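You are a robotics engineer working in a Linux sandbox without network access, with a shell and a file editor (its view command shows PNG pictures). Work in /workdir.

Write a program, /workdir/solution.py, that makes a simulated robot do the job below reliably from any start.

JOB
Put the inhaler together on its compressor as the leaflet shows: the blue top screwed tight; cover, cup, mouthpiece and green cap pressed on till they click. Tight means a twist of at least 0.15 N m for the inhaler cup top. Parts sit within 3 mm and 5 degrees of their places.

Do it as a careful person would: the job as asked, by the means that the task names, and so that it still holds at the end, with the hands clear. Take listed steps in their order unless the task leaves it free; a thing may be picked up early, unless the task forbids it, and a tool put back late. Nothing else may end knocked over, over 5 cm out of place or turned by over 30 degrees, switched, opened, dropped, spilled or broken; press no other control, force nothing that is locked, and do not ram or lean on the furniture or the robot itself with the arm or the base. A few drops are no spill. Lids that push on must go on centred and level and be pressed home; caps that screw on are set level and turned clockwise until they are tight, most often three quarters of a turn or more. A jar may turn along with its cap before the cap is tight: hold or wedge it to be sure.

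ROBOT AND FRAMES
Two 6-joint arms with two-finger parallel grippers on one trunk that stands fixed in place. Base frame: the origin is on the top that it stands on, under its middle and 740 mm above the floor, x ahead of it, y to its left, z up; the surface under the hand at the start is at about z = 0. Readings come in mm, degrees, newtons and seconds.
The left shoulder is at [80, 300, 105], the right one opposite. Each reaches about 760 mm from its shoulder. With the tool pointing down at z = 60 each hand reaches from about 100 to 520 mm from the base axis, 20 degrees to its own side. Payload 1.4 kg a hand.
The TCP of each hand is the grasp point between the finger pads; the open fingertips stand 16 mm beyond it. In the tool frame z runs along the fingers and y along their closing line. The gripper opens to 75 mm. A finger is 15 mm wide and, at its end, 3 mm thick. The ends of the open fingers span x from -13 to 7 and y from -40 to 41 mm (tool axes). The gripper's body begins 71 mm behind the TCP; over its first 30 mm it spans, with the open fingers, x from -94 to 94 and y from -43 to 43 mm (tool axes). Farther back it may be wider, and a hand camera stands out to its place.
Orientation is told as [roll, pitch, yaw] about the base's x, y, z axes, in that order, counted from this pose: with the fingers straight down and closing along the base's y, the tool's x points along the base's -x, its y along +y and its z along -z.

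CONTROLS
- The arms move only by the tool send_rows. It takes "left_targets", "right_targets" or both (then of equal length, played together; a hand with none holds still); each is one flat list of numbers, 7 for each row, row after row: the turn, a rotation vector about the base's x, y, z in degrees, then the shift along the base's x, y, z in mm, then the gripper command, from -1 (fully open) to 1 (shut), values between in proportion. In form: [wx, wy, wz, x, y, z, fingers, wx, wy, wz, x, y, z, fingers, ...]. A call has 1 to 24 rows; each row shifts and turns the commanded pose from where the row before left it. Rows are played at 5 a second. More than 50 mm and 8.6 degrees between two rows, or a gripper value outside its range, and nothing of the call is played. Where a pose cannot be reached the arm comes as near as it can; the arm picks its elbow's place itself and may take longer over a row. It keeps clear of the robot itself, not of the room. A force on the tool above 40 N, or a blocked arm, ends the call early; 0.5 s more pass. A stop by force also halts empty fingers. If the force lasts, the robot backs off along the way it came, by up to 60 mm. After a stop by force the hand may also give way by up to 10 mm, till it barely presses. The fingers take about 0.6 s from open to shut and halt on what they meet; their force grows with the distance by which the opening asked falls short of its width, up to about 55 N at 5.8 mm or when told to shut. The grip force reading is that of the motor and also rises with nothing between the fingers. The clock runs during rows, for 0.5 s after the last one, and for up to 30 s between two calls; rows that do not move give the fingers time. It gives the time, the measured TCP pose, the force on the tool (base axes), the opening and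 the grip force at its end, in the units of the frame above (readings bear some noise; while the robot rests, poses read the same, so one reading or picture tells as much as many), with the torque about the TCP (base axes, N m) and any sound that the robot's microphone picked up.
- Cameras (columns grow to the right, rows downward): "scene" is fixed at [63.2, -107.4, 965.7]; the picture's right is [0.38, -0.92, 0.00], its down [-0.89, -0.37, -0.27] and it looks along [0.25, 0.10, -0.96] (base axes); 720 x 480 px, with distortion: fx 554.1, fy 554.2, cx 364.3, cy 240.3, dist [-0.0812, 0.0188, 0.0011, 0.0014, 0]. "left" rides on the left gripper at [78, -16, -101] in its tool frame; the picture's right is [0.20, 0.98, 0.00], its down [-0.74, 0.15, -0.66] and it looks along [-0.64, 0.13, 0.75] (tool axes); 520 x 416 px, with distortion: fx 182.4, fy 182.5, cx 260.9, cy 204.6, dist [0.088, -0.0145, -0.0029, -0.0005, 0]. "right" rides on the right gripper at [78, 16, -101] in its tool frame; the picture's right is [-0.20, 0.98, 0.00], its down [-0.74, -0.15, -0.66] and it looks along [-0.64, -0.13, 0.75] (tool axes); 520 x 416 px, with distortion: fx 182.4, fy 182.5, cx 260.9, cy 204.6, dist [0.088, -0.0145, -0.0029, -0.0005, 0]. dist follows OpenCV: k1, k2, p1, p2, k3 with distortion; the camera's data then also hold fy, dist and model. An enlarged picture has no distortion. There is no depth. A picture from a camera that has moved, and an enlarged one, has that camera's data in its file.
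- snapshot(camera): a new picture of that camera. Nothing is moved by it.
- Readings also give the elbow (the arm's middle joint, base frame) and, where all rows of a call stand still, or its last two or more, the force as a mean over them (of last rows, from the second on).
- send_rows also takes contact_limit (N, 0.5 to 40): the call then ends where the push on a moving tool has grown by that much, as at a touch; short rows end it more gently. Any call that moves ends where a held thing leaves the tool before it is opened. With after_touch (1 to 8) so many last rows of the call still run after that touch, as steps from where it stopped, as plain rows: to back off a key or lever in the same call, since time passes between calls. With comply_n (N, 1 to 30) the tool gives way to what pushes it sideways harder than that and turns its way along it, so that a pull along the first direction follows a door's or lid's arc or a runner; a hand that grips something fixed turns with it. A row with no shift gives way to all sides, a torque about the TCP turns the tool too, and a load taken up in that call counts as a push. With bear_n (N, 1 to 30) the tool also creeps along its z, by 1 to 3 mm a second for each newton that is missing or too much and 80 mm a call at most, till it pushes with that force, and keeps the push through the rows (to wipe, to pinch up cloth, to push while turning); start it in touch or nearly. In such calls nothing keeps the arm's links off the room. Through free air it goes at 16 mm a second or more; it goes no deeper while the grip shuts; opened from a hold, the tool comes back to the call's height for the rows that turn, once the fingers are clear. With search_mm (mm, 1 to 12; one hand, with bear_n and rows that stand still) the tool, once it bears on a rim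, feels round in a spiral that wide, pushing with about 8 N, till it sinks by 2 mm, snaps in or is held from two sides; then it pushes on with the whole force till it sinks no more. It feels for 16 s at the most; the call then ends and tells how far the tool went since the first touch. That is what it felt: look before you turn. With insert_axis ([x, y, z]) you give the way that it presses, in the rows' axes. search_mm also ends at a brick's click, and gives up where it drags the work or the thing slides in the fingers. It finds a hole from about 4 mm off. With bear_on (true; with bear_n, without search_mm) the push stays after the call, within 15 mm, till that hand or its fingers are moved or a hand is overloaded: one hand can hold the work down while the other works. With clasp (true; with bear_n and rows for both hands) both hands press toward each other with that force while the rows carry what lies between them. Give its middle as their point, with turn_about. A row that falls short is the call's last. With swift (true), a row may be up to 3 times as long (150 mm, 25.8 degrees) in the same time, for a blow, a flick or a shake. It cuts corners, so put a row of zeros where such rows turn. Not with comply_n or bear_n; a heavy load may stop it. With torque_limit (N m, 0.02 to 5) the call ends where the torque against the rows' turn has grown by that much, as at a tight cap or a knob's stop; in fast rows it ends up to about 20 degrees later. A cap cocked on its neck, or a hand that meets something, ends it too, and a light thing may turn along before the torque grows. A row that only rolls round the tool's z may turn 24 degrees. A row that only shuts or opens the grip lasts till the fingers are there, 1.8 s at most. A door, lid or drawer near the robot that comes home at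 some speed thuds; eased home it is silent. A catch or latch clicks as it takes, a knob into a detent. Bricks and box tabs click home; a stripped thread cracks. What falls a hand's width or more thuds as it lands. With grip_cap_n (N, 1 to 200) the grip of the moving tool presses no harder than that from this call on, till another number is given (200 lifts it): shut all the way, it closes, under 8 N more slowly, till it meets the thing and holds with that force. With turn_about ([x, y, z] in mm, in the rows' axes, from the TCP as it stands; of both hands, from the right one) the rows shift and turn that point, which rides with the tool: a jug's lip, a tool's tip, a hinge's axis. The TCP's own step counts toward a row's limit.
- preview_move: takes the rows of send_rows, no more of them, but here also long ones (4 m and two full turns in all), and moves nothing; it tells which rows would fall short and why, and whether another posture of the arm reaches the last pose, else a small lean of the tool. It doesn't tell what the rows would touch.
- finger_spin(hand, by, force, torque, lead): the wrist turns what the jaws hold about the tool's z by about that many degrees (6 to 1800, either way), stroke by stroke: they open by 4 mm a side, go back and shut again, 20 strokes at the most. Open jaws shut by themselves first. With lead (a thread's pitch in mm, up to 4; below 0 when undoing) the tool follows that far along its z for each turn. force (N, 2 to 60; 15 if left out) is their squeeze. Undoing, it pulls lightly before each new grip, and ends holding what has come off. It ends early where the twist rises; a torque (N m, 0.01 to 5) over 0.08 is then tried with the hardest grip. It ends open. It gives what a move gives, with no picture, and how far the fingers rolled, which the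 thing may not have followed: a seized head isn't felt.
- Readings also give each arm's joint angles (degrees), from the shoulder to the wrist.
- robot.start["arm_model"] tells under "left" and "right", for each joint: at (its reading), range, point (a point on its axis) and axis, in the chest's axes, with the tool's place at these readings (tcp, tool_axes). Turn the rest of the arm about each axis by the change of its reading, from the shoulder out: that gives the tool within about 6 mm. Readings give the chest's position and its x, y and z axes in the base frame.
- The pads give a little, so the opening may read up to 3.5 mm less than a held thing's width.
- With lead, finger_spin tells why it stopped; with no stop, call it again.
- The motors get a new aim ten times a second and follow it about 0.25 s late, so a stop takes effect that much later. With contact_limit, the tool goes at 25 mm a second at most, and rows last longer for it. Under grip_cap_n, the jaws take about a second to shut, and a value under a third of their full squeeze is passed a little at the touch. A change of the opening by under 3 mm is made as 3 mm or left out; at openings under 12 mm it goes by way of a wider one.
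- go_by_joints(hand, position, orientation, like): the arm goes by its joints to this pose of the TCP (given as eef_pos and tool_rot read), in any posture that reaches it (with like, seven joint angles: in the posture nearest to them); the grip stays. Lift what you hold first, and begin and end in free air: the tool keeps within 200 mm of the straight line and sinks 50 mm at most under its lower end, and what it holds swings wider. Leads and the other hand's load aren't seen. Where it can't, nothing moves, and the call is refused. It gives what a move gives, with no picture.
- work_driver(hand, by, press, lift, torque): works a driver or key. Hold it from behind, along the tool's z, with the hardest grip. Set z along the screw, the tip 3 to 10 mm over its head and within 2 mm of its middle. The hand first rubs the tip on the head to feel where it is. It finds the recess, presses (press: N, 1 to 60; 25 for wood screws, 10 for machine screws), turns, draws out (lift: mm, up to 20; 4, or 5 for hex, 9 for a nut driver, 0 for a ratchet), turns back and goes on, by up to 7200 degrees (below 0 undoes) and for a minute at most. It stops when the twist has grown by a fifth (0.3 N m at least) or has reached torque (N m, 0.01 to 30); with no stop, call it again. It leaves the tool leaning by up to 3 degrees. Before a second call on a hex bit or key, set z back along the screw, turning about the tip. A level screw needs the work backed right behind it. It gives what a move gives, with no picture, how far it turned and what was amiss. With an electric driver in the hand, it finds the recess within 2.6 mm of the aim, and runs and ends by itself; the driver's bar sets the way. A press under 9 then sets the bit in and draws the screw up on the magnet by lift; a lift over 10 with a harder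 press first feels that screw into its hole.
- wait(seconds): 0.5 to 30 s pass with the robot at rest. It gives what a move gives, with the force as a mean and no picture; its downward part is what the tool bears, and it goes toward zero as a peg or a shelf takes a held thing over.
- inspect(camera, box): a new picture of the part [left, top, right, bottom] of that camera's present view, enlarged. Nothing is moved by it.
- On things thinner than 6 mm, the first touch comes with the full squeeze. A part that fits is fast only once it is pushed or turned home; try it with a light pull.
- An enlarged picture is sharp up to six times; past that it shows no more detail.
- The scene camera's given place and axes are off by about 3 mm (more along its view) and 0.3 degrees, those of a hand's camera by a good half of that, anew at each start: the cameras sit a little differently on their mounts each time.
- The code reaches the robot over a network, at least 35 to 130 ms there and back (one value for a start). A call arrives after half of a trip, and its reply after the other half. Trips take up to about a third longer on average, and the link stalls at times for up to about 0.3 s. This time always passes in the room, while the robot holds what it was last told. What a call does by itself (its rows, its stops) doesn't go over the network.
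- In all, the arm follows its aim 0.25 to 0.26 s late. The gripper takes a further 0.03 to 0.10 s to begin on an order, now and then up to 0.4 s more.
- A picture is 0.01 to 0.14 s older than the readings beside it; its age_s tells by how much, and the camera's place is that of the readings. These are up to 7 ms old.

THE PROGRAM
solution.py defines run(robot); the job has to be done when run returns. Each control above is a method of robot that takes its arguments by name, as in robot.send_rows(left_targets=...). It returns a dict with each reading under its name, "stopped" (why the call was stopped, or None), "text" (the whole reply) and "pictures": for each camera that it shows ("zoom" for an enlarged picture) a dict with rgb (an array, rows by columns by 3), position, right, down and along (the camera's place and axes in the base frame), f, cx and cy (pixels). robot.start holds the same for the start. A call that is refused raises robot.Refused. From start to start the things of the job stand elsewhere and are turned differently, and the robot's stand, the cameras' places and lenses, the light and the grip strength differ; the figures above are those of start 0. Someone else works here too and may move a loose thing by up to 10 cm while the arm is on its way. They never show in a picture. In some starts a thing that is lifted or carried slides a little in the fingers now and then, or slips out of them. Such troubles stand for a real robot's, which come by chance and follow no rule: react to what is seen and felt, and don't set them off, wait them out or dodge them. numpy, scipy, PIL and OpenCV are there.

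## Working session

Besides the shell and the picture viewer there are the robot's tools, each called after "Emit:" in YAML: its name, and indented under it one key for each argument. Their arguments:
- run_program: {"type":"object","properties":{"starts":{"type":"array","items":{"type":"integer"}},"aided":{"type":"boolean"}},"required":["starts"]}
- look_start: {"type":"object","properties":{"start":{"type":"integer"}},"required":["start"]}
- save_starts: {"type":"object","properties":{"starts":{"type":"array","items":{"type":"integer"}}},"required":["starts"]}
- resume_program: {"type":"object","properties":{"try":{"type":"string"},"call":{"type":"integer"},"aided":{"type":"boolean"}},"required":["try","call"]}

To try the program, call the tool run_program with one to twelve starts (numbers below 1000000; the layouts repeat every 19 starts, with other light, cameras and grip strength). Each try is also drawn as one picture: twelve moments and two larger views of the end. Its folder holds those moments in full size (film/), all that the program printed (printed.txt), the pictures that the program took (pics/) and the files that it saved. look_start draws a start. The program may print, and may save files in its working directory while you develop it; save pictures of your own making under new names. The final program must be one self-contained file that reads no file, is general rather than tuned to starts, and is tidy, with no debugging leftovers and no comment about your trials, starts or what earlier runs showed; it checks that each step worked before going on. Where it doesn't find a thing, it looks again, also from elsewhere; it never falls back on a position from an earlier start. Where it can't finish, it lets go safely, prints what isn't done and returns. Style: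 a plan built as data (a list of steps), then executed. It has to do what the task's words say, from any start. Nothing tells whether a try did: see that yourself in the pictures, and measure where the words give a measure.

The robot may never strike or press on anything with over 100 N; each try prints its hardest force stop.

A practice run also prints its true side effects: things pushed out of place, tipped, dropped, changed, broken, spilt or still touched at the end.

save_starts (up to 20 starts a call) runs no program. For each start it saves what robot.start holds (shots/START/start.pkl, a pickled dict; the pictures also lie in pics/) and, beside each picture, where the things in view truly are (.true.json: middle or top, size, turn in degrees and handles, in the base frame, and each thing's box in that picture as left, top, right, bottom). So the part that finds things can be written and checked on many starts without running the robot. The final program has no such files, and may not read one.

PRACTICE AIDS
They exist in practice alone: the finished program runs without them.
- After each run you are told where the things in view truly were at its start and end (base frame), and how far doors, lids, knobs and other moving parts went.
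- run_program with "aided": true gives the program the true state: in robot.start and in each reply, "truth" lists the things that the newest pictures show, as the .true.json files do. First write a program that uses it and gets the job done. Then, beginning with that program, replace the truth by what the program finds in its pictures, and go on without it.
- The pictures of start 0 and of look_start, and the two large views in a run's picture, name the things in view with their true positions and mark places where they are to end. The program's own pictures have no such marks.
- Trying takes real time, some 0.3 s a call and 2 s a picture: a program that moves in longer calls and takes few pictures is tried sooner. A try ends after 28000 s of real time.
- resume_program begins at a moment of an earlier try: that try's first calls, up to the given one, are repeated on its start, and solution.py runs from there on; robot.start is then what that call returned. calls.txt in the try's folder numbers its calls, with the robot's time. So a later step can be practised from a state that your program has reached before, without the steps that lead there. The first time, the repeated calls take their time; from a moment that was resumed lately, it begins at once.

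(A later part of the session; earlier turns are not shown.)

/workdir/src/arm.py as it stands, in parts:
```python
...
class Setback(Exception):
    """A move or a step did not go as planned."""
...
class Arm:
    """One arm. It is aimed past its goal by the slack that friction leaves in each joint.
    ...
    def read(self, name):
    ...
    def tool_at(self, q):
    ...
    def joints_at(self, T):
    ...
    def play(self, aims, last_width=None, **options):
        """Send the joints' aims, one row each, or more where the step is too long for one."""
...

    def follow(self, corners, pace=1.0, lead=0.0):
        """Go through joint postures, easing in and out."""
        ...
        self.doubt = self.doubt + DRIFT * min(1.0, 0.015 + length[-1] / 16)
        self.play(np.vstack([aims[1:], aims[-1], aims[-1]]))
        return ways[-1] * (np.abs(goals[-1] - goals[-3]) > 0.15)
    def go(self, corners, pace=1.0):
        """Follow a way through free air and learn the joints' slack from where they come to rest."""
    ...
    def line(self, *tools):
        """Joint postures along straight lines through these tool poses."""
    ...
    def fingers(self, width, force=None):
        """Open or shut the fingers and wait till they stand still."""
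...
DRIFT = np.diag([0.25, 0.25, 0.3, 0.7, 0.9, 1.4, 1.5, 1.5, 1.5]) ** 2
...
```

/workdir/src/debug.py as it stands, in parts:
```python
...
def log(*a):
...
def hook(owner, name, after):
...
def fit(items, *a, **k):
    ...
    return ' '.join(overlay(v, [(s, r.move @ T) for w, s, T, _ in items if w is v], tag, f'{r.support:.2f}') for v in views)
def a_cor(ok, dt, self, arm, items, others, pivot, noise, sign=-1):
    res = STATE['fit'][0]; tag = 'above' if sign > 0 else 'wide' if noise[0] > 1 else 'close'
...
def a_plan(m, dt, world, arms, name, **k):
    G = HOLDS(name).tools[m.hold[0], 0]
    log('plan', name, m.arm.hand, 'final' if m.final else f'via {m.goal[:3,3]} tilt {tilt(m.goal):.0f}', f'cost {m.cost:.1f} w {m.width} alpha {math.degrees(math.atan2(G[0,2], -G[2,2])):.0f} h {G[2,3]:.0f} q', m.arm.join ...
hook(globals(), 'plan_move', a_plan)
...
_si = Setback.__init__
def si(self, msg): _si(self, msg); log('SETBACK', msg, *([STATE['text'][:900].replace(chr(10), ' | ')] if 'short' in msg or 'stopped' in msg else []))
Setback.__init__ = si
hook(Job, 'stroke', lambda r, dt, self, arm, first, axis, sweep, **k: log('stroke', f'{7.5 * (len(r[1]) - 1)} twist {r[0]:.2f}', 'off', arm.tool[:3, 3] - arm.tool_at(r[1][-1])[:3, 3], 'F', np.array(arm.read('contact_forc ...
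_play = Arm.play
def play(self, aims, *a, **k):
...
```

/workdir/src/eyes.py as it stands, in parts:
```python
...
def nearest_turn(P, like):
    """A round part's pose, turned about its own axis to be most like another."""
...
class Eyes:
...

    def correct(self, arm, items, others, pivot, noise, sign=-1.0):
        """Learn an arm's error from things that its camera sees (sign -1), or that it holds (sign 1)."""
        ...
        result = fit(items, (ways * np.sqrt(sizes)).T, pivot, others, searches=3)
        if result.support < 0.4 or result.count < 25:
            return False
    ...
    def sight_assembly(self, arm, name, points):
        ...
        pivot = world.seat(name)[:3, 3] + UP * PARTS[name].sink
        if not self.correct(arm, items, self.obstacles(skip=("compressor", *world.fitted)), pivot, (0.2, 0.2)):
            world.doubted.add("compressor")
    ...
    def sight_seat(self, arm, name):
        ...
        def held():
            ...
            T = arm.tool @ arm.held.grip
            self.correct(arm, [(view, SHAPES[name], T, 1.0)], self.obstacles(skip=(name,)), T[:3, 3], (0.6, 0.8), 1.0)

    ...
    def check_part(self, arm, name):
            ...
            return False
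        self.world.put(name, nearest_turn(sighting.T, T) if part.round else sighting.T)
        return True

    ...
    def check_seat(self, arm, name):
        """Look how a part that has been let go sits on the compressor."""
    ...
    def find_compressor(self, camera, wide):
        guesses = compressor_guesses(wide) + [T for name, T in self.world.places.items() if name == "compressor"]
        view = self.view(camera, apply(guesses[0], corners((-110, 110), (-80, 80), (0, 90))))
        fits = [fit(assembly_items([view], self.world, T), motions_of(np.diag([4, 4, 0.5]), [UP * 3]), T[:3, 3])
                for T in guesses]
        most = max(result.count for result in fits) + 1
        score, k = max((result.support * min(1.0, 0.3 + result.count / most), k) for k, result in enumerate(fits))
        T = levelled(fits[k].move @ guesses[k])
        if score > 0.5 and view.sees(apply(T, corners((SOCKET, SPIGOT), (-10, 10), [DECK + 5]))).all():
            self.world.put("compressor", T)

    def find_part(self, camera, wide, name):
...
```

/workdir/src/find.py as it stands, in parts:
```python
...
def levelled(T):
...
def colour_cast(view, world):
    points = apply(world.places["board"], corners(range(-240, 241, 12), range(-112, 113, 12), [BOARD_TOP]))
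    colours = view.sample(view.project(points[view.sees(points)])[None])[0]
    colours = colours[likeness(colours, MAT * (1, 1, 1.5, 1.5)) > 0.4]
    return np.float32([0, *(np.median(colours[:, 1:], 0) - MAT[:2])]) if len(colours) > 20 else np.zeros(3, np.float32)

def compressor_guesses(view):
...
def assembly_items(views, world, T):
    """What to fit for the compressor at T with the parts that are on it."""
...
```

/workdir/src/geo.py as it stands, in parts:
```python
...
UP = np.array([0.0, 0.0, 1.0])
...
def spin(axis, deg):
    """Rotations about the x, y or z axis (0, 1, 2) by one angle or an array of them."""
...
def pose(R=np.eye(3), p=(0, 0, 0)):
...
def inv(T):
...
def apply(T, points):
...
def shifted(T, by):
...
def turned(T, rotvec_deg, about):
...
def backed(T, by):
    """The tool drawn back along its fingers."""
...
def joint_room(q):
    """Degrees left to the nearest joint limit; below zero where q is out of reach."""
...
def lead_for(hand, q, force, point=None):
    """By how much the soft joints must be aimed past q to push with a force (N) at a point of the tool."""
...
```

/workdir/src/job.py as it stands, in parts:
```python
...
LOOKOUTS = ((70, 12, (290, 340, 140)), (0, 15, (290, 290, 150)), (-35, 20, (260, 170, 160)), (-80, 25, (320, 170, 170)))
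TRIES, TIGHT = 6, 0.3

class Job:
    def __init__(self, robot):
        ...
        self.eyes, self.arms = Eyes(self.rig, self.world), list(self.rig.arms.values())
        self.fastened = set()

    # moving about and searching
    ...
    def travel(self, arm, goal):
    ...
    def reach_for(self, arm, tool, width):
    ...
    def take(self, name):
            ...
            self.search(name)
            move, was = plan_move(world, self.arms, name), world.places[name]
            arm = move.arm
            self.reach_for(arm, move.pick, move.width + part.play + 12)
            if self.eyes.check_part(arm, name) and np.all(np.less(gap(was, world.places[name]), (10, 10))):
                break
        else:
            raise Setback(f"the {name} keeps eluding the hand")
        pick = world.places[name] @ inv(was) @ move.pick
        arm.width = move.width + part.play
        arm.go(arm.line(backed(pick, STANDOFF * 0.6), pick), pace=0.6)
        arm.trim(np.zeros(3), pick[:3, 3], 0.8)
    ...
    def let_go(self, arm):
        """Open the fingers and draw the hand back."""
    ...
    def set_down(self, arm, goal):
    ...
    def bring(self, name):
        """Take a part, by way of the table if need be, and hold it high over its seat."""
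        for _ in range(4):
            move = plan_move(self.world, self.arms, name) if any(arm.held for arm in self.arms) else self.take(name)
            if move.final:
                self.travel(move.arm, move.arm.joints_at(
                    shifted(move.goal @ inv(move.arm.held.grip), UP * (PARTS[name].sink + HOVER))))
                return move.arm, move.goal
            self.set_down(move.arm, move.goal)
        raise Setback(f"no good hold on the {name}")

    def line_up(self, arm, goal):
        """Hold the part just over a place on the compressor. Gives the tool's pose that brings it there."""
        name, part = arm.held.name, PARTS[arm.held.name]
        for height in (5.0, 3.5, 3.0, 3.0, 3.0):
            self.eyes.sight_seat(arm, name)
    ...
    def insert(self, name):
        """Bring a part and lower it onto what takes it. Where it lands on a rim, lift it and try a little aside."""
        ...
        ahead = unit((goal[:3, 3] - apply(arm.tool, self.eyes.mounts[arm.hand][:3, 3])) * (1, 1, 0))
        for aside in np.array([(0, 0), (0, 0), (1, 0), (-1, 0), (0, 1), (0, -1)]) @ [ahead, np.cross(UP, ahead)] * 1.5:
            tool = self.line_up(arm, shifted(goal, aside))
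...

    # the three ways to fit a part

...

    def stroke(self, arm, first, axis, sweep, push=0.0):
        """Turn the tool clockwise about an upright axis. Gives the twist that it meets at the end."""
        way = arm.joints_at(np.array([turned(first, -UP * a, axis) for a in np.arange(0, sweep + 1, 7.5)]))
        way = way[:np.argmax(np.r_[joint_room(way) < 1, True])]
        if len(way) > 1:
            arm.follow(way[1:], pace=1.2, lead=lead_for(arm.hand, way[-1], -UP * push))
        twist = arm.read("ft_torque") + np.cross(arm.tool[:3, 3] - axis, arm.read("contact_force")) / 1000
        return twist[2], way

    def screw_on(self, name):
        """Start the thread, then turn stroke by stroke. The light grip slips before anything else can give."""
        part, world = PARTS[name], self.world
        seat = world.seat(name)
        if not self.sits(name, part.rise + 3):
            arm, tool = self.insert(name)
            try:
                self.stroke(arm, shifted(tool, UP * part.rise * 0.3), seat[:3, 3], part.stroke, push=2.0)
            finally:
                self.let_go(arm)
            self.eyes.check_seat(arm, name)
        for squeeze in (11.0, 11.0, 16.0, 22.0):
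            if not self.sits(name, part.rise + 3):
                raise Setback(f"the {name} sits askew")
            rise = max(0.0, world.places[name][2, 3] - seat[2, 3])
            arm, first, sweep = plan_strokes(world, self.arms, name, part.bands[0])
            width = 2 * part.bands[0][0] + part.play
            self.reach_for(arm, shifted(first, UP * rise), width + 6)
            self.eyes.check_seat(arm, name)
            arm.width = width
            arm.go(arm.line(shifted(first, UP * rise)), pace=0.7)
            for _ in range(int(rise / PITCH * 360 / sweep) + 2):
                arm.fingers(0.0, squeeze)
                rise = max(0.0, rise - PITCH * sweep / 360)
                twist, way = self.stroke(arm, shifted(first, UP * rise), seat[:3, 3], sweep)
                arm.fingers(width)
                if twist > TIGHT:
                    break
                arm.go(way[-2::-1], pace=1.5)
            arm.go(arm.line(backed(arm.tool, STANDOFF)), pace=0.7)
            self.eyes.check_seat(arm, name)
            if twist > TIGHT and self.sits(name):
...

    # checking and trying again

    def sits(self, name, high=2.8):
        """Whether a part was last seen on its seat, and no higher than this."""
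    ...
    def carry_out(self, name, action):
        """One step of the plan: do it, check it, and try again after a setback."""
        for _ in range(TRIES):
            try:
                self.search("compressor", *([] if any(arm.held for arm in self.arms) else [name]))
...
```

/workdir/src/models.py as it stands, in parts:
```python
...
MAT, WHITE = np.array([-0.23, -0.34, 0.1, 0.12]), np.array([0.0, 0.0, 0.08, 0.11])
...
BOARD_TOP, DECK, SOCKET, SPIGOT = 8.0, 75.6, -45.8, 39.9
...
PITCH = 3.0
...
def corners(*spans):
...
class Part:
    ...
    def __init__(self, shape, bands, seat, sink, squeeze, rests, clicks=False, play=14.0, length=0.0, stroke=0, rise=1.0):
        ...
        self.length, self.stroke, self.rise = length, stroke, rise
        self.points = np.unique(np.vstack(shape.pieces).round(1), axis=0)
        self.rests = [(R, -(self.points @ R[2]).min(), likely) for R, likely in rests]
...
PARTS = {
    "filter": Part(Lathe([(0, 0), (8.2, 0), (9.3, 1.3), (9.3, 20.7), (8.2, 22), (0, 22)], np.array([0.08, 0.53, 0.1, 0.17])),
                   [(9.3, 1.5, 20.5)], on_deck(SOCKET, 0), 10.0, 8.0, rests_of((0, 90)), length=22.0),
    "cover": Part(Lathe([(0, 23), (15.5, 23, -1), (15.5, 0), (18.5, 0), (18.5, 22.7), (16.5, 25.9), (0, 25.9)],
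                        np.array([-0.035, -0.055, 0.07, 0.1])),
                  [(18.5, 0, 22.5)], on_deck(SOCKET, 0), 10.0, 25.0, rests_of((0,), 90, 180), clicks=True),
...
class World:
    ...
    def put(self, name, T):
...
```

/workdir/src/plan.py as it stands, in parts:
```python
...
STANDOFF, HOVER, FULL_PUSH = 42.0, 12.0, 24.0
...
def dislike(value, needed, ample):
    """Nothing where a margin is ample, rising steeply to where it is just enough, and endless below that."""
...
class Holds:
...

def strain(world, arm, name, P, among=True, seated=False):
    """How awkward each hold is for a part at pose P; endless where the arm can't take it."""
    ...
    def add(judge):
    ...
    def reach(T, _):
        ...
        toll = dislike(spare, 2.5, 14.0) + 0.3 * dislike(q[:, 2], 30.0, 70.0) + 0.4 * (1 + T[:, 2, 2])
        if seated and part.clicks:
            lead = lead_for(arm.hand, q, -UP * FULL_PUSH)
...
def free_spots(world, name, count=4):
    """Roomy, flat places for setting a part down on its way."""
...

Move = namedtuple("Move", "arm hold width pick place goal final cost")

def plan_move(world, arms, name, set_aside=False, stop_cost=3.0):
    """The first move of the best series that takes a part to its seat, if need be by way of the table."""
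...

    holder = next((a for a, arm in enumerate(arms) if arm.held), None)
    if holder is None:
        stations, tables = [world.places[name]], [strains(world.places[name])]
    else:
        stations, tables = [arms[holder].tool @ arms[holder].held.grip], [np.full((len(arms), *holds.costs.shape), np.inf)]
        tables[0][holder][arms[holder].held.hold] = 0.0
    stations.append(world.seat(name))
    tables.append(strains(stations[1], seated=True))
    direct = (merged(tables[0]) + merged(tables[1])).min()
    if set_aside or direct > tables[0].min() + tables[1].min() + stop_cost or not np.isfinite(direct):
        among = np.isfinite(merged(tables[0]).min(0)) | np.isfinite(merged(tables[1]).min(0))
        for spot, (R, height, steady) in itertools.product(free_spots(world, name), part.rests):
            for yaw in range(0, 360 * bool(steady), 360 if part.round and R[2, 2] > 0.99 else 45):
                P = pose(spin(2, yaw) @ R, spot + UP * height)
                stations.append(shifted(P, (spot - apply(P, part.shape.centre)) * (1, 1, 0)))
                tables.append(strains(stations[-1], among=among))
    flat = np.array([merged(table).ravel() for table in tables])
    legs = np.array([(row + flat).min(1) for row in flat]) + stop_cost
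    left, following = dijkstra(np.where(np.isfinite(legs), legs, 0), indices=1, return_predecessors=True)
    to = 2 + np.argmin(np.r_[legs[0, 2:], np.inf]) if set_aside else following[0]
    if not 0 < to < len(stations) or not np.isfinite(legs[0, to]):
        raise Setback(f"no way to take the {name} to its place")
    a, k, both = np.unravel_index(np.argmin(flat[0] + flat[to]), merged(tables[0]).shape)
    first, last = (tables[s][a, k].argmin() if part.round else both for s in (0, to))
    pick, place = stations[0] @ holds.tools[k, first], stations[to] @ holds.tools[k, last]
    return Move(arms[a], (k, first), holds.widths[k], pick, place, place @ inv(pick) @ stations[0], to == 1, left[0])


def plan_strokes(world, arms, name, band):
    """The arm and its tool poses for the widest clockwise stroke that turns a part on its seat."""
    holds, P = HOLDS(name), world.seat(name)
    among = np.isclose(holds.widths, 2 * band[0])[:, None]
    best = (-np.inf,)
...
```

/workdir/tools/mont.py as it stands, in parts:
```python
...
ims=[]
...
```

```bash
cd /workdir && grep -v '^ \|^Trace\|^cv2' runs/015_start38/log.txt | cut -c1-190 | grep -v ' wide \| close ' | head -64 | cut -c1-175; echo; grep ' push ' runs/015_start21/log.txt | tail -8; grep ' push ' runs/015_start38/log.txt | tail
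```

```text
[  14.6] compressor [414.1 -21.1   0. ] 89.1 ov001 compressor true [418.0, -25.0, 49.0] yaw 89.0 tilt 0 z [8.0, 89.0]
[  14.6]  recognise cone 0.81 [349.6 186.8  30.9] tilt 0 dir -169 0.3s ov002 cone true [352.0, 183.0, 31.0] yaw -60.0 tilt 0 z [8.0, 54.0]
[  14.6]  recognise top 0.69 [ 363.5 -214.8   29.2] tilt 0 dir -114 0.7s ov003 top true [369.0, -220.0, 29.0] yaw -138.0 tilt 0 z [8.0, 50.0]
[  14.6]  recognise filter 0.77 [180.7  17.3   9.4] tilt 90 dir 179 0.3s ov004 filter true [185.0, 12.0, 9.0] yaw -91.0 tilt 90 z [-4.0, 22.0]
[  14.6]  recognise mouthpiece 0.78 [ 384.2 -148.3   31. ] tilt 0 dir -176 0.7s ov005 mouthpiece true [371.0, -152.0, 31.0] yaw -94.0 tilt 0 z [8.0, 54.0]
[  14.6]  recognise cover 0.25 [  63.8 -212.3   12.9] tilt 0 dir -145 0.8s ov006 cover true [290.0, 127.0, 21.0] yaw 45.0 tilt 0 z [8.0, 34.0]
[  14.6]  recognise cover 0.29 [ 639.3 -482.6   13.2] tilt 0 dir -167 0.6s ov007 cover true [290.0, 127.0, 21.0] yaw 45.0 tilt 0 z [8.0, 34.0]
[  14.6]  recognise cover 0.29 [ 287.5 -110.1   20.8] tilt 0 dir -179 0.4s ov008 cover true [290.0, 127.0, 21.0] yaw 45.0 tilt 0 z [8.0, 34.0]
[  14.6]  recognise cup 0.76 [281.8 -94.   26.9] tilt 90 dir -81 0.5s ov009 cup true [286.0, -98.0, 27.0] yaw -12.0 tilt 90 z [8.0, 46.0]
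[  31.8]  recognise cap 0.82 [262.9 267.3  14.6] tilt 0 dir -38 0.4s ov010 cap true [265.0, 263.0, 15.0] yaw 148.0 tilt 0 z [8.0, 21.0]
[  31.8]  recognise cover 0.24 [  63.7 -212.2   13.1] tilt 0 dir -125 0.5s ov011 cover true [290.0, 127.0, 21.0] yaw 45.0 tilt 0 z [8.0, 34.0]
[  31.8]  recognise cover 0.24 [218.6 -12.4  26.4] tilt 90 dir 147 0.4s ov012 cover true [290.0, 127.0, 21.0] yaw 45.0 tilt 0 z [8.0, 34.0]
[  31.8]  recognise cover 0.33 [289.  -50.   20.6] tilt 0 dir 163 0.4s ov013 cover true [290.0, 127.0, 21.0] yaw 45.0 tilt 0 z [8.0, 34.0]
[  39.1]  recognise cover 0.20 [ 74.4 374.3  12.8] tilt 0 dir -159 0.6s ov015 cover true [290.0, 127.0, 21.0] yaw 45.0 tilt 0 z [8.0, 34.0]
[  39.1]  recognise cover 0.09 [ 80.  344.7  18.6] tilt 90 dir 70 0.3s ov016 cover true [290.0, 127.0, 21.0] yaw 45.0 tilt 0 z [8.0, 34.0]
[  45.2]  recognise cover 0.74 [286.7 130.9  21.6] tilt 0 dir -9 0.4s ov018 cover true [290.0, 127.0, 21.0] yaw 45.0 tilt 0 z [8.0, 34.0]
[  45.2] plan filter left via [267.8  27.8  17.3] tilt 90 cost 8.2 w 18.6 alpha 80 h 10 q [ 79   9 122  47  99 -99] [ 65  26  99  60  99 -67] 3.3s
[  62.7]  recognise filter 0.69 [181.9  17.6  12.7] tilt 89 dir 179 0.2s ov020 filter true [185.0, 12.0, 9.0] yaw -91.0 tilt 90 z [-4.0, 22.0]
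[  70.5]   grip filter sup 0.79 n 63 [ 0.4  1.  -0.4] [-0.2 -0.3 -0.2] op 18.1 5.5 ov021
[  75.3]   grip filter sup 0.69 n 64 [-0.   0.   0.1] [-0.  -0.2 -0. ] op 18.1 5.6 ov023
[  81.6] plan filter left final cost 4.9 w 18.6 alpha 70 h 23 q [ 70  31  93  66 107 -60] [ 45  14 123 -26  89   3] 0.6s
[  84.2]  recognise filter 0.87 [259.4  22.2  17.6] tilt 90 dir 45 0.2s ov025 filter true [263.0, 18.0, 17.0] yaw -45.0 tilt 90 z [4.0, 30.0]
[  84.2] plan filter left via [187.8 197.8   9.3] tilt 90 cost 8.2 w 18.6 alpha -100 h 10 q [ 65  26  97  62  98 -67] [ 18 -11 141  55  80  66] 3.6s
[  90.5]  recognise filter 0.87 [259.9  22.3  17. ] tilt 90 dir 45 0.2s ov027 filter true [263.0, 18.0, 17.0] yaw -45.0 tilt 90 z [4.0, 30.0]
[ 100.8]   grip filter sup 0.68 n 60 [-1.9  1.8 -0.1] [-0.3 -0.2 -0.2] op 18.1 5.6 ov028
[ 113.3]   grip filter sup 0.69 n 61 [-0.1  0.   0.7] [ 0.  -0.1 -0.1] op 18.1 5.1 ov030
[ 120.0] plan filter left final cost 5.2 w 18.6 alpha 70 h 23 q [ 75  -5 141  56 107 -55] [ 45  14 123 -26  89   3] 0.6s
[ 130.6]  recognise filter 0.84 [179.9 190.8  10. ] tilt 90 dir 45 0.2s ov032 filter true [183.0, 186.0, 9.0] yaw 136.0 tilt 90 z [-4.0, 22.0]
[ 130.6] plan filter left final cost 6.0 w 18.6 alpha 70 h 23 q [  8  -4 140  56  72  54] [ 51  15 121 -25 109  10] 0.6s
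[ 141.8]  recognise filter 0.81 [180.1 190.7   9.8] tilt 90 dir 45 0.2s ov034 filter true [183.0, 186.0, 9.0] yaw 136.0 tilt 90 z [-4.0, 22.0]
[ 155.0]   grip filter sup 0.74 n 87 [0.6 1.5 0.4] [-0.  -0.1 -0.9] op 17.9 7.0 ov035
[ 164.2]   grip filter sup 0.82 n 89 [1.2 0.2 2.4] [-0.2 -2.2  0.4] op 17.9 7.3 
[ 164.2] seat filter miss [ 1.  -1.7 12.5] tilt 2.0  filter true [412.0, -68.0, 100.0] yaw 26.0 tilt 2 z [88.0, 111.0]
[ 168.0]   grip filter sup 0.84 n 87 [-0.  0.  0.] [-0.   0.   0.1] op 17.9 7.0 
[ 168.0] seat filter miss [ 0.2 -0.9 12.5] tilt 0.1  filter true [411.0, -68.0, 100.0] yaw 28.0 tilt 0 z [89.0, 111.0]
[ 170.0]   grip filter sup 0.86 n 89 [-0. -0. -0.] [ 0.  -0.1 -0. ] op 17.9 7.2 
[ 170.0] seat filter miss [ 0.4 -0.7 12.1] tilt 0.0  filter true [411.0, -67.0, 99.0] yaw 28.0 tilt 0 z [88.0, 110.0]
[ 176.7]   grip filter sup 0.85 n 89 [ 0. -0. -0.] [ 0. -0. -0.] op 17.9 6.9 
[ 176.7] seat filter miss [ 0.7  0.1 12.3] tilt 0.1  filter true [411.0, -66.0, 100.0] yaw 28.0 tilt 0 z [89.0, 111.0]
[ 178.7]   grip filter sup 0.86 n 88 [-0.  0.  0.] [-0.  0.  0.] op 17.9 6.9 
[ 178.7] seat filter miss [ 0.7  0.2 12.5] tilt 0.1  filter true [411.0, -66.0, 100.0] yaw 28.0 tilt 0 z [89.0, 111.0]
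[ 188.5]   push - [ 2.4 -1.6  9.4] F [ 0.2 -0.2  4.1] op 17.9
[ 190.3]   push - [ 0.5 -1.2 12.7] F [ 0.4  0.9 -2.7] op 17.9
[ 190.3]   grip filter sup 0.83 n 85 [ 0.   0.  -0.1] [-0.   0.3  0.1] op 17.9 7.4 
[ 190.3] seat filter miss [ 0.6 -1.6 12.1] tilt 0.5  filter true [411.0, -68.0, 99.0] yaw 28.0 tilt 0 z [88.0, 111.0]
[ 193.6]   grip filter sup 0.84 n 64 [ 0. -0. -0.] [ 0.   0.1 -0. ] op 17.9 6.9 
[ 193.6] seat filter miss [ 0.4  0.1 10.5] tilt 1.1  filter true [409.0, -68.0, 98.0] yaw 27.0 tilt 1 z [87.0, 109.0]
[ 196.2]   push - [ 0.5 -2.2  9.5] F [0.3 0.1 3.1] op 17.9
[ 197.8]   push - [ 0.3 -0.2 13.3] F [-0.2  0.7 -3.5] op 17.9
[ 197.8]   grip filter sup 0.85 n 86 [-0.   0.  -0.1] [-0.   0.   0.1] op 17.9 7.3 
[ 197.8] seat filter miss [-0.2 -1.3 12.8] tilt 0.2  filter true [410.0, -68.0, 100.0] yaw 28.0 tilt 0 z [89.0, 111.0]
[ 205.9]   grip filter sup 0.85 n 88 [-0.   0.   0.1] [ 0.  0. -0.] op 17.9 7.0 
[ 205.9] seat filter miss [ 1.4 -2.3 15. ] tilt 0.3  filter true [411.0, -69.0, 102.0] yaw 28.0 tilt 0 z [91.0, 114.0]
[ 211.6]   grip filter sup 0.86 n 88 [ 0. -0. -0.] [ 0. -0.  0.] op 17.9 6.6 
[ 211.6] seat filter miss [ 1.7 -1.2 14.6] tilt 0.2  filter true [411.0, -67.0, 102.0] yaw 28.0 tilt 0 z [91.0, 113.0]
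[ 214.4]   push - [ 2.7 -4.   9.6] F [-0.6  0.1  3.3] op 17.9
[ 216.1]   push - [ 1.7 -0.9 12.8] F [ 0.2  0.2 -2.8] op 17.9
[ 216.1]   grip filter sup 0.86 n 89 [ 0.   0.  -0.1] [-0.   0.3  0.1] op 17.9 7.3 
[ 216.1] seat filter miss [ 2.  -0.8 12.3] tilt 0.3  filter true [412.0, -67.0, 100.0] yaw 29.0 tilt 0 z [89.0, 111.0]
[ 220.7]   grip filter sup 0.86 n 89 [ 0. -0. -0.] [ 0.  0. -0.] op 17.9 7.1 
[ 220.7] seat filter miss [-0.7  0.4 13.1] tilt 0.4  filter true [410.0, -65.0, 101.0] yaw 29.0 tilt 0 z [89.0, 112.0]
[ 226.4]   grip filter sup 0.86 n 89 [-0. -0.  0.] [-0. -0.  0.] op 17.9 7.2 
[ 226.4] seat filter miss [-0.8  0.4 13.2] tilt 0.2  filter true [410.0, -65.0, 101.0] yaw 29.0 tilt 0 z [90.0, 112.0]
[ 229.1]   push - [ 1.2 -1.9  9.5] F [0.5 0.9 3.4] op 17.9

[ 156.6]   push 15 [ 0.6  0.8 -2.2] F [ 2.6 -1.9 14.7] op 35.5
[ 158.5]   push 30 [ 1.  -0.5 -0.3] F [ 1.6 -0.2 -1.5] op 35.5
[ 215.2]   push - [2.6 0.9 8.1] F [-3.3  0.   5. ] op 37.3
[ 217.1]   push - [ 0.6 -0.7 17.5] F [ 1.8  0.4 -2.8] op 37.3
[ 228.0]   push - [ 1.3 -0.8  7.5] F [-2.6  0.5  5.3] op 37.3
[ 229.8]   push - [ 1.1 -0.6 17.5] F [-0.7  0.  -4.1] op 37.3
[ 246.3]   push - [3.4 0.1 8.9] F [-2.7  0.8  4.9] op 37.3
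[ 248.1]   push - [ 2.6 -0.1 18.2] F [ 0.2 -0.8 -3.2] op 37.3
[ 196.2]   push - [ 0.5 -2.2  9.5] F [0.3 0.1 3.1] op 17.9
[ 197.8]   push - [ 0.3 -0.2 13.3] F [-0.2  0.7 -3.5] op 17.9
[ 214.4]   push - [ 2.7 -4.   9.6] F [-0.6  0.1  3.3] op 17.9
[ 216.1]   push - [ 1.7 -0.9 12.8] F [ 0.2  0.2 -2.8] op 17.9
[ 229.1]   push - [ 1.2 -1.9  9.5] F [0.5 0.9 3.4] op 17.9
[ 230.7]   push - [-1.  -1.2 13.8] F [ 0.8  0.3 -2.5] op 17.9
[ 244.7]   push - [ 2.5 -1.1  9.7] F [-0.6 -0.2  3.4] op 17.9
[ 246.4]   push - [ 0.8  0.3 14.1] F [-0.5  0.8 -2.6] op 17.9
[ 254.0]   push - [ 0.8 -4.1  9.8] F [-1.2  0.6  3. ] op 17.9
[ 255.8]   push - [ 0.7 -1.9 15.5] F [ 1.3 -0.3 -3.3] op 17.9
```

```bash
cd /workdir && python tools/mont.py /tmp/m.jpg 3 520 runs/015_start38/ov08[789].jpg runs/015_start21/ov08[456].jpg
```

```text
(no output)
```

View /tmp/m.jpg

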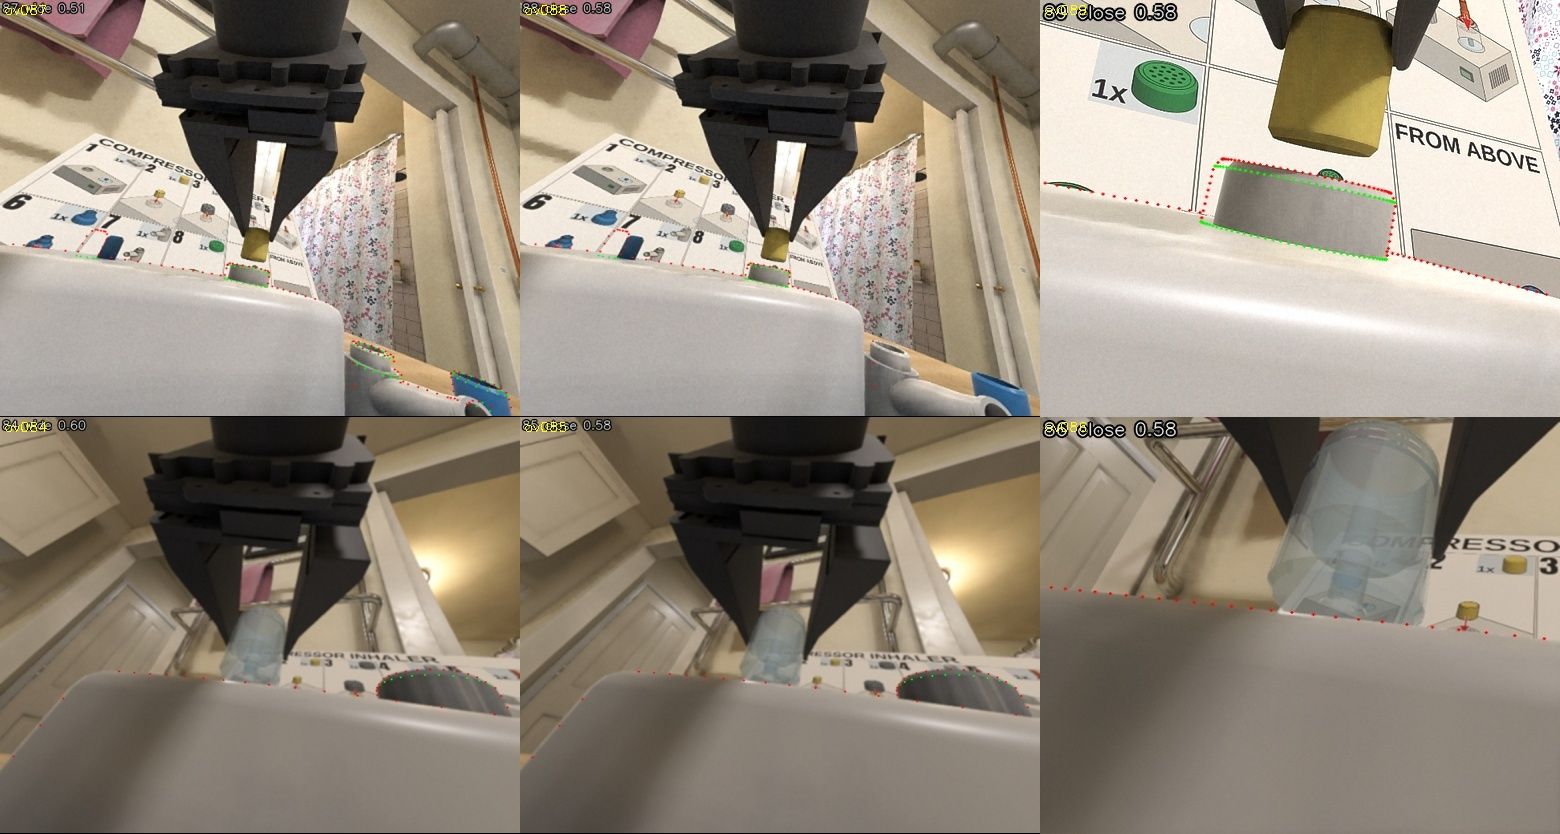

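```bash
cd /workdir && cat src/geo.py | sed -n 1,182p
```

```text
import contextlib
import functools
import itertools
import math
from collections import namedtuple

import cv2
import numpy as np
from scipy.sparse.csgraph import dijkstra
from scipy.spatial import ConvexHull
from scipy.spatial.transform import Rotation

UP = np.array([0.0, 0.0, 1.0])
TOOL_DOWN = np.diag([-1.0, 1.0, -1.0])
SIDE = {"left": 1.0, "right": -1.0}
OTHER = {"left": "right", "right": "left"}


# ---------------------------------------------------------------- geometry

def unit(v):
    v = np.asarray(v, float)
    return v / max(np.linalg.norm(v), 1e-12)


def turn(rotvec_deg):
    return cv2.Rodrigues(np.radians(np.asarray(rotvec_deg, float)))[0]


def turn_of(R):
    return np.degrees(Rotation.from_matrix(R).as_rotvec())


def angle(a, b):
    return math.degrees(math.atan2(np.linalg.norm(np.cross(a, b)), np.dot(a, b)))


def swing(a, b):
    """The least rotation that takes direction a to direction b."""
    return turn(unit(np.cross(a, b)) * angle(a, b))


def heading(deg):
    return np.array([math.cos(math.radians(deg)), math.sin(math.radians(deg)), 0.0])


def bearing(v):
    return math.degrees(math.atan2(v[1], v[0]))


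def wrap(deg):
    return (deg + 180.0) % 360.0 - 180.0


def spin(axis, deg):
    """Rotations about the x, y or z axis (0, 1, 2) by one angle or an array of them."""
    a = np.radians(deg)
    i, j = (axis + 1) % 3, (axis + 2) % 3
    R = np.zeros(np.shape(a) + (3, 3))
    R[..., axis, axis] = 1.0
    R[..., i, i] = R[..., j, j] = np.cos(a)
    R[..., j, i], R[..., i, j] = np.sin(a), -np.sin(a)
    return R


def pose(R=np.eye(3), p=(0, 0, 0)):
    T = np.zeros(np.broadcast_shapes(np.shape(R)[:-2], np.shape(p)[:-1]) + (4, 4))
    T[..., :3, :3], T[..., :3, 3], T[..., 3, 3] = R, p, 1.0
    return T


def inv(T):
    return pose(T[:3, :3].T, -T[:3, :3].T @ T[:3, 3])


def apply(T, points):
    return np.asarray(points, float) @ T[:3, :3].T + T[:3, 3]


def shifted(T, by):
    return pose(T[..., :3, :3], T[..., :3, 3] + by)


def turned(T, rotvec_deg, about):
    R = turn(rotvec_deg)
    return pose(R @ T[:3, :3], about + R @ (T[:3, 3] - about))


def backed(T, by):
    """The tool drawn back along its fingers."""
    return shifted(T, -by * T[..., :3, 2])


def gap(A, B):
    """Distance (mm) and angle (degrees) between two poses."""
    return np.linalg.norm(A[:3, 3] - B[:3, 3]), np.linalg.norm(turn_of(A[:3, :3] @ B[:3, :3].T))


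def blend(A, B, s):
    return pose(turn(turn_of(B[:3, :3] @ A[:3, :3].T) * s) @ A[:3, :3], A[:3, 3] + (B[:3, 3] - A[:3, 3]) * s)


def axes(z, x_hint):
    z = unit(z)
    x = unit(np.asarray(x_hint, float) - np.dot(x_hint, z) * z)
    return np.column_stack([x, np.cross(z, x), z])


def tool_axes(yaw, lean=0.0):
    """Fingers down with the camera behind them, seen along yaw; then leaning forward by lean."""
    return spin(2, yaw) @ spin(1, np.negative(lean)) @ TOOL_DOWN


def off_segment(points, a, b):
    """Distance of points from the straight piece between a and b."""
    d, span = points - a, b - a
    s = np.clip(np.sum(d * span, -1) / np.sum(span * span, -1), 0, 1)
    return np.linalg.norm(d - s[..., None] * span, axis=-1)


# ---------------------------------------------------------------- arm kinematics

FOOT = {hand: np.array([60.0, 300.0 * s, 105.0]) for hand, s in SIDE.items()}
UPPER_ARM, FOREARM, WRIST_LINK = 264.0, math.hypot(245.0, 60.0), 74.0
FOREARM_RISE = math.degrees(math.atan2(60.0, 245.0))
WRIST_IN_TOOL = np.array([-44.0, 0.0, -166.2])
JOINT_LOW = np.array([-148.0, -88.0, 25.0, -88.0, 15.0, -118.0])
JOINT_HIGH = np.array([148.0, 118.0, 175.0, 88.0, 165.0, 118.0])
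STIFFNESS = np.radians([80.0, 80.0, 80.0, 10.0, 10.0, 10.0])  # N m per degree


def chain(hand, q):
    """Tool pose, joint points and joint axes for six joint angles, or for an array of such."""
    s = SIDE[hand]
    q = np.moveaxis(np.asarray(q, float), -1, 0)
    plane = spin(2, -s * q[0])
    shoulder = FOOT[hand] + 20.0 * plane[..., 0]
    elbow = shoulder + UPPER_ARM * (plane @ spin(1, q[1]))[..., 2]
    knuckle = elbow + FOREARM * (plane @ spin(1, q[1] + q[2] - FOREARM_RISE))[..., 2]
    link = plane @ spin(1, q[1] + q[2] + q[3] - 180.0)
    wrist = knuckle - WRIST_LINK * link[..., 2]
    R = link @ spin(0, s * (q[4] - 90.0)) @ spin(2, s * q[5]) @ TOOL_DOWN
    across = plane[..., 1]
    points = np.stack([shoulder - 20.0 * plane[..., 0], shoulder, elbow, knuckle, wrist, wrist], -2)
    joint_axes = np.stack([-s * plane[..., 2], across, across, across, s * link[..., 0], -s * R[..., 2]], -2)
    return pose(R, wrist - R @ WRIST_IN_TOOL), points, joint_axes


def joints_for(hand, T):
    """Joint angles for tool poses, with the elbow up. A pose that is too far gives a stretched arm."""
    s = SIDE[hand]
    R = T[..., :3, :3]
    w = T[..., :3, 3] + R @ WRIST_IN_TOOL - FOOT[hand]
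    yaw = np.arctan2(w[..., 1], w[..., 0])
    R = spin(2, -np.degrees(yaw)) @ R
    lean = np.arctan2(R[..., 0, 2], -R[..., 2, 2])
    side = np.arcsin(np.clip(R[..., 1, 2], -1, 1))
    r = np.hypot(w[..., 0], w[..., 1]) - 20.0 - WRIST_LINK * np.sin(lean)
    h = w[..., 2] + WRIST_LINK * np.cos(lean)
    d = np.clip(np.hypot(r, h), 20.0, UPPER_ARM + FOREARM - 1e-6)
    q2 = np.arctan2(r, h) - np.arccos((UPPER_ARM ** 2 + d * d - FOREARM ** 2) / (2 * UPPER_ARM * d))
    q3 = math.radians(FOREARM_RISE) + np.arccos((d * d - UPPER_ARM ** 2 - FOREARM ** 2) / (2 * UPPER_ARM * FOREARM))
    ahead = np.cos(lean)[..., None] * R[..., 0, :] + np.sin(lean)[..., None] * R[..., 2, :]
    q6 = np.arctan2(-ahead[..., 1], -ahead[..., 0])
    return np.degrees(np.stack([-s * yaw, q2, q3, math.pi - lean - q2 - q3, math.pi / 2 + s * side, s * q6], -1))


def joint_room(q):
    """Degrees left to the nearest joint limit; below zero where q is out of reach."""
    return np.minimum(q - JOINT_LOW, JOINT_HIGH - q).min(-1)


def joint_rates(hand, q, point=None):
    """For each joint: how a point on the tool shifts (mm) and the tool turns (degrees) per degree."""
    T, points, joint_axes = chain(hand, q)
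    point = T[..., :3, 3] if point is None else point
    return np.concatenate([np.radians(np.cross(joint_axes, point[..., None, :] - points)), joint_axes], -1)


def lead_for(hand, q, force, point=None):
    """By how much the soft joints must be aimed past q to push with a force (N) at a point of the tool."""
    return np.degrees(joint_rates(hand, q, point)[..., :3]) @ force / 1000.0 / STIFFNESS
```

```bash
cd /workdir && python - <<'EOF'
import re
def sub(path, old, new, count=1):
    s = open(path).read()
    assert old in s, (path, old)
    open(path, 'w').write(s.replace(old, new, count))

# colour cast guard
sub('src/find.py', """    colours = view.sample(view.project(points[view.sees(points)])[None])[0]
    colours = colours[likeness(colours, MAT * (1, 1, 1.5, 1.5)) > 0.4]
""", """    colours = view.sample(view.project(points)[None])[0]
    colours = colours[view.sees(points) & (likeness(colours, MAT * (1, 1, 1.5, 1.5)) > 0.4)]
""")

# compressor: a zoom for each distinct guess
sub('src/eyes.py', """        guesses = compressor_guesses(wide) + [T for name, T in self.world.places.items() if name == "compressor"]
        view = self.view(camera, apply(guesses[0], corners((-110, 110), (-80, 80), (0, 90))))
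        fits = [fit(assembly_items([view], self.world, T), motions_of(np.diag([4, 4, 0.5]), [UP * 3]), T[:3, 3])
                for T in guesses]
        most = max(result.count for result in fits) + 1
        score, k = max((result.support * min(1.0, 0.3 + result.count / most), k) for k, result in enumerate(fits))
        T = levelled(fits[k].move @ guesses[k])
        if score > 0.5 and view.sees(apply(T, corners((SOCKET, SPIGOT), (-10, 10), [DECK + 5]))).all():
            self.world.put("compressor", T)
""", """        world, fits = self.world, []
        guesses = [T for name, T in world.places.items() if name == "compressor"] + compressor_guesses(wide)
        for middle in guesses[:1 + ("compressor" in world.places)]:
            view = self.view(camera, apply(middle, corners((-110, 110), (-80, 80), (0, 90 + 15 * len(world.fitted)))))
            for T in guesses:
                result = fit(assembly_items([view], world, T), motions_of(np.diag([4, 4, 0.5]), [UP * 3]), T[:3, 3])
                T = levelled(result.move @ T)
                fits.append((result, T, view.sees(apply(T, corners((SOCKET, SPIGOT), (-10, 10), [DECK + 5]))).all()))
        most = max(result.count for result, _, _ in fits) + 1
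        score, T, whole = max(((result.support * min(1.0, 0.3 + result.count / most), T, whole)
                               for result, T, whole in fits), key=lambda f: f[0])
        if score > 0.5 and whole:
            world.put("compressor", T)
""")
sub('src/eyes.py', """        if result.support < 0.4 or result.count < 25:""", """        if result.support < enough or result.count < 25:""")
sub('src/eyes.py', """pivot, noise, sign=-1.0):""", """pivot, noise, enough=0.4, sign=-1.0):""")
sub('src/eyes.py', """pivot, (0.2, 0.2)):""", """pivot, (0.2, 0.2), 0.3):""")
sub('src/eyes.py', """T[:3, 3], (0.6, 0.8), 1.0)""", """T[:3, 3], (0.6, 0.8), sign=1.0)""")
sub('src/eyes.py', """        self.world.put(name, nearest_turn(sighting.T, T) if part.round else sighting.T)
""", """        found = max((sighting.T @ flip for flip in part.flips), key=lambda P: P[:3, 2] @ T[:3, 2])
        self.world.put(name, nearest_turn(found, T) if part.round else found)
""")
sub('src/debug.py', "pivot, noise, sign=-1):", "pivot, noise, enough=0, sign=-1):")

# two-ended filter
sub('src/models.py', """        self.points = np.unique(""", """        self.flips = [np.eye(4)] + [pose(spin(1, 180), UP * length)] * (self.round and length > 0)
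        self.points = np.unique(""")
sub('src/plan.py', '''Move = namedtuple("Move", "arm hold width pick place goal final cost")''', '''Move = namedtuple("Move", "arm hold width start pick goal final")''')
s = open('src/plan.py').read()
a = s.index('    holder = next('); b = s.index('def plan_strokes')
s = s[:a] + '''    holder = next((a for a, arm in enumerate(arms) if arm.held), None)
    if holder is None:
        starts = [world.places[name] @ flip for flip in part.flips]
        tables = [strains(P) for P in starts]
    else:
        starts, tables = [arms[holder].tool @ arms[holder].held.grip], [np.full((len(arms), *holds.costs.shape), np.inf)]
        tables[0][holder][arms[holder].held.hold] = 0.0
    stations, seat = starts + [world.seat(name)], len(starts)
    tables.append(strains(stations[seat], seated=True))
    taking, fitting = merged(np.min(tables[:seat], 0)), merged(tables[seat])
    direct = (taking + fitting).min()
    if set_aside or direct > taking.min() + fitting.min() + stop_cost or not np.isfinite(direct):
        among = np.isfinite(taking.min(0)) | np.isfinite(fitting.min(0))
        for spot, (R, height, steady) in itertools.product(free_spots(world, name), part.rests):
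            for yaw in range(0, 360 * bool(steady), 360 if part.round and R[2, 2] > 0.99 else 45):
                P = pose(spin(2, yaw) @ R, spot + UP * height)
                stations.append(shifted(P, (spot - apply(P, part.shape.centre)) * (1, 1, 0)))
                tables.append(strains(stations[-1], among=among))
    flat = np.array([merged(table).ravel() for table in tables])
    legs = np.array([(row + flat).min(1) for row in flat]) + stop_cost
    left, following = dijkstra(np.where(np.isfinite(legs), legs, 0), indices=seat, return_predecessors=True)
    start = np.argmin(left[:seat])
    to = seat + 1 + np.argmin(np.r_[legs[start, seat + 1:], np.inf]) if set_aside else following[start]
    if not seat <= to < len(stations) or not np.isfinite(legs[start, to]):
        raise Setback(f"no way to take the {name} to its place")
    a, k, both = np.unravel_index(np.argmin(flat[start] + flat[to]), fitting.shape)
    first, last = (tables[s][a, k].argmin() if part.round else both for s in (start, to))
    pick, place = stations[start] @ holds.tools[k, first], stations[to] @ holds.tools[k, last]
    return Move(arms[a], (k, first), holds.widths[k], stations[start], pick, place @ inv(pick) @ stations[start], to == seat)


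''' + s[b:]
open('src/plan.py', 'w').write(s)
sub('src/plan.py', """        if seated and part.clicks:""", """        if seated:
            toll += dislike(camera_height(T) - DECK, -70.0, 30.0)
        if seated and part.clicks:""")
sub('src/plan.py', """def strain(world""", """def camera_height(tool):
    return tool[..., 2, :] @ (78.0, 0.0, -101.0, 1.0)


def strain(world""")
sub('src/debug.py', "f'cost {m.cost:.1f} w", "f'w")
sub('src/debug.py', "m.arm.joints_at(m.place)", "m.arm.joints_at(m.goal @ inv(m.start) @ m.pick)")

sub('src/job.py', """            move, was = plan_move(world, self.arms, name), world.places[name]
            arm = move.arm
""", """            move = plan_move(world, self.arms, name)
            arm, was = move.arm, move.start
            world.put(name, was)
""")
sub('src/job.py', """            if move.final:
                self.travel(move.arm, move.arm.joints_at(
                    shifted(move.goal @ inv(move.arm.held.grip), UP * (PARTS[name].sink + HOVER))))
                return move.arm, move.goal
            self.set_down(move.arm, move.goal)
""", """            arm = move.arm
            if move.final:
                tool, low = move.goal @ inv(arm.held.grip), PARTS[name].sink + HOVER
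                lifts = np.linspace(np.clip(DECK + 55 - camera_height(tool), low, 90), low, 5)
                postures = arm.joints_at(shifted(tool, np.outer(lifts, UP)))
                self.travel(arm, postures[np.argmax(np.minimum(joint_room(postures), 3.0))])
                return arm, move.goal
            self.set_down(arm, move.goal)
""")
sub('src/job.py', '''hold it high over its seat."""''', '''hold it over its seat where the camera has a good view."""''')
sub('src/job.py', "(5.0, 3.5, 3.0, 3.0, 3.0)", "(6.0, 3.5, 3.0, 3.0, 3.0)")
s = open('src/job.py').read()
a = s.index('        for aside in np.array('); b = s.index('    # the three ways')
s = s[:a] + '''        entered = part.sink - 3.5 if part.clicks else part.rise + 3.0
        for _ in range(2):
            aside = next(self.asides) @ np.array([ahead, np.cross(UP, ahead)])
            tool = self.line_up(arm, shifted(goal, aside))
            arm.follow(arm.line(shifted(tool, UP * part.rise * 0.3)), pace=0.3)
            if (arm.tool @ arm.held.grip)[2, 3] - goal[2, 3] < entered:
                return arm, tool
            arm.follow(arm.line(shifted(tool, UP * (part.sink + 4))), pace=0.5)
        arm.doubt = arm.doubt + 2 * DRIFT
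        raise Setback(f"the {name} doesn't go onto its seat")

''' + s[b:]
a = s.index('    def stroke('); b = s.index('    # checking and trying again')
s = s[:a] + '''    def stroke(self, arm, first, axis, sweep, push=0.0):
        """Turn the tool clockwise about an upright axis, till the twist rises at the most. Gives the way it took."""
        way = arm.joints_at(np.array([turned(first, -UP * a, axis) for a in np.arange(0, sweep + 1, 7.5)]))
        way = way[:np.argmax(np.r_[joint_room(way) < 1, True])]
        try:
            arm.follow(way[1:], pace=1.2, lead=lead_for(arm.hand, way[-1], -UP * push), torque_limit=TIGHT)
        except Setback:
            arm.follow(arm.line(turned(arm.tool, -UP * 7.0, axis)), pace=0.4)
        return way[:1 + np.argmin(np.linalg.norm(way - arm.q, axis=1))]

    def twist_released(self, arm, axis, width):
        """Open the fingers. The twist that leaves the arm is the one that the part had borne."""
        def twist():
            return (arm.read("ft_torque") + np.cross(arm.tool[:3, 3] - axis, arm.read("contact_force")) / 1000)[2]

        borne = twist()
        arm.play([arm.aim], width)
        arm.play([arm.aim] * 3)
        return borne - twist()

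    def screw_on(self, name):
        """Start the thread, then turn stroke by stroke. The grip slips before anything else can give."""
        part, world = PARTS[name], self.world
        seat = world.seat(name)
        axis = seat[:3, 3]
        if not self.sits(name, part.rise + 3):
            arm, tool = self.insert(name)
            try:
                self.stroke(arm, shifted(tool, UP * part.rise * 0.3), axis, part.stroke, push=2.0)
            finally:
                self.let_go(arm)
            self.eyes.check_seat(arm, name)
        for squeeze in (20.0, 20.0, 26.0, 32.0):
            if not self.sits(name, part.rise + 3):
                raise Setback(f"the {name} sits askew")
            rise = max(0.0, world.places[name][2, 3] - axis[2])
            arm, first, sweep = plan_strokes(world, self.arms, name, part.bands[0])
            width = 2 * part.bands[0][0] + part.play
            self.reach_for(arm, shifted(first, UP * rise), width + 6)
            self.eyes.check_seat(arm, name)
            arm.width = width
            arm.go(arm.line(shifted(first, UP * rise)), pace=0.7)
            for left in range(int(rise / PITCH * 360 / sweep) + 2, -1, -1):
                arm.fingers(0.0, squeeze)
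                rise = max(0.0, rise - PITCH * sweep / 360)
                way = self.stroke(arm, shifted(first, UP * rise), axis, sweep)
                twist = self.twist_released(arm, axis, width)
                if twist > TIGHT or not left:
                    break
                arm.go(way[::-1], pace=1.5)
            arm.go(arm.line(backed(arm.tool, STANDOFF)), pace=0.7)
            self.eyes.check_seat(arm, name)
            if twist > TIGHT and self.sits(name):
                self.fastened.add(name)
                return

''' + s[b:]
s = s.replace("TRIES, TIGHT = 6, 0.3", "ASIDES = np.array([(0, 0), (0, 0), (0, 0), (1.8, 0), (-1.8, 0), (0, 1.8), (0, -1.8), (0, 0), (3.5, 0), (-3.5, 0)])\nTRIES, TIGHT = 8, 0.25")
s = s.replace("        self.fastened = set()\n", "        self.fastened, self.asides = set(), None\n")
s = s.replace('''try again after a setback."""
''', '''try again after a setback."""
        self.asides = itertools.cycle(ASIDES)
''')
open('src/job.py', 'w').write(s)
sub('src/arm.py', "def follow(self, corners, pace=1.0, lead=0.0):", "def follow(self, corners, pace=1.0, lead=0.0, **options):")
sub('src/arm.py', "self.play(np.vstack([aims[1:], aims[-1], aims[-1]]))", "self.play(np.vstack([aims[1:], aims[-1], aims[-1]]), **options)")
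s = open('src/debug.py').read()
a = s.index("hook(Job, 'stroke'"); b = s.index('_play = Arm.play')
s = s[:a] + '''hook(Job, 'stroke', lambda r, dt, self, arm, first, axis, sweep, **k: log('stroke', f'{7.5 * (len(r) - 1)}/{sweep}', 'off', arm.tool[:3, 3] - arm.tool_at(r[-1])[:3, 3], 'F', np.array(arm.read('contact_force')), 'Mz', arm.read('ft_torque')[2], 'op', arm.read('opening'), arm.read('finger_force')))
hook(Job, 'twist_released', lambda r, dt, self, arm, *a: log(f'  twist {r:.2f}', 'Mz after', arm.read('ft_torque')[2], 'op', arm.read('opening')))
''' + s[b:]
s = s.replace("*([STATE['text'][:900].replace(chr(10), ' | ')] if 'short' in msg or 'stopped' in msg else [])", "*([STATE['text'][:900].replace(chr(10), ' | ')] if 'short' in msg else [])")
open('src/debug.py', 'w').write(s)
EOF
cat tools/t15.py; ./build.sh debug
```

```text
__name__='x'
exec(open('tools/t13.py').read())
for s in map(int,sys.argv[2:]):
    W=World(); W.places.update(pickle.load(open(f'worlds/{s}.pkl','rb'))); rig=fake_rig(s); arms=list(rig.arms.values())
    for n in PARTS:
        for k in range(4 if n in W.places and (n[:3] in sys.argv[1] or sys.argv[1]=='all') else 0):
            t=time.time()
            try: m=plan_move(W,arms,n)
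            except Setback as e: print(s,e); break
            G=inv(W.places[n])@m.pick
            print(s,n[:5],m.arm.hand[0],'final' if m.final else f'via t{angle(m.goal[:3,2],UP):.0f}',f'c{m.cost:.1f} w{m.width:.0f} a{angle(G[:3,2],-UP):.0f} h{G[2,3]:.0f}',*m.arm.joints_at(m.pick).round().astype(int),'|',*m.arm.joints_at(m.place).round().astype(int),f'{time.time()-t:.0f}s')
            W.put(n,m.goal)
            if m.final: break
        W.fitted.append(n); W.put(n,W.seat(n))
2012 solution.py
```

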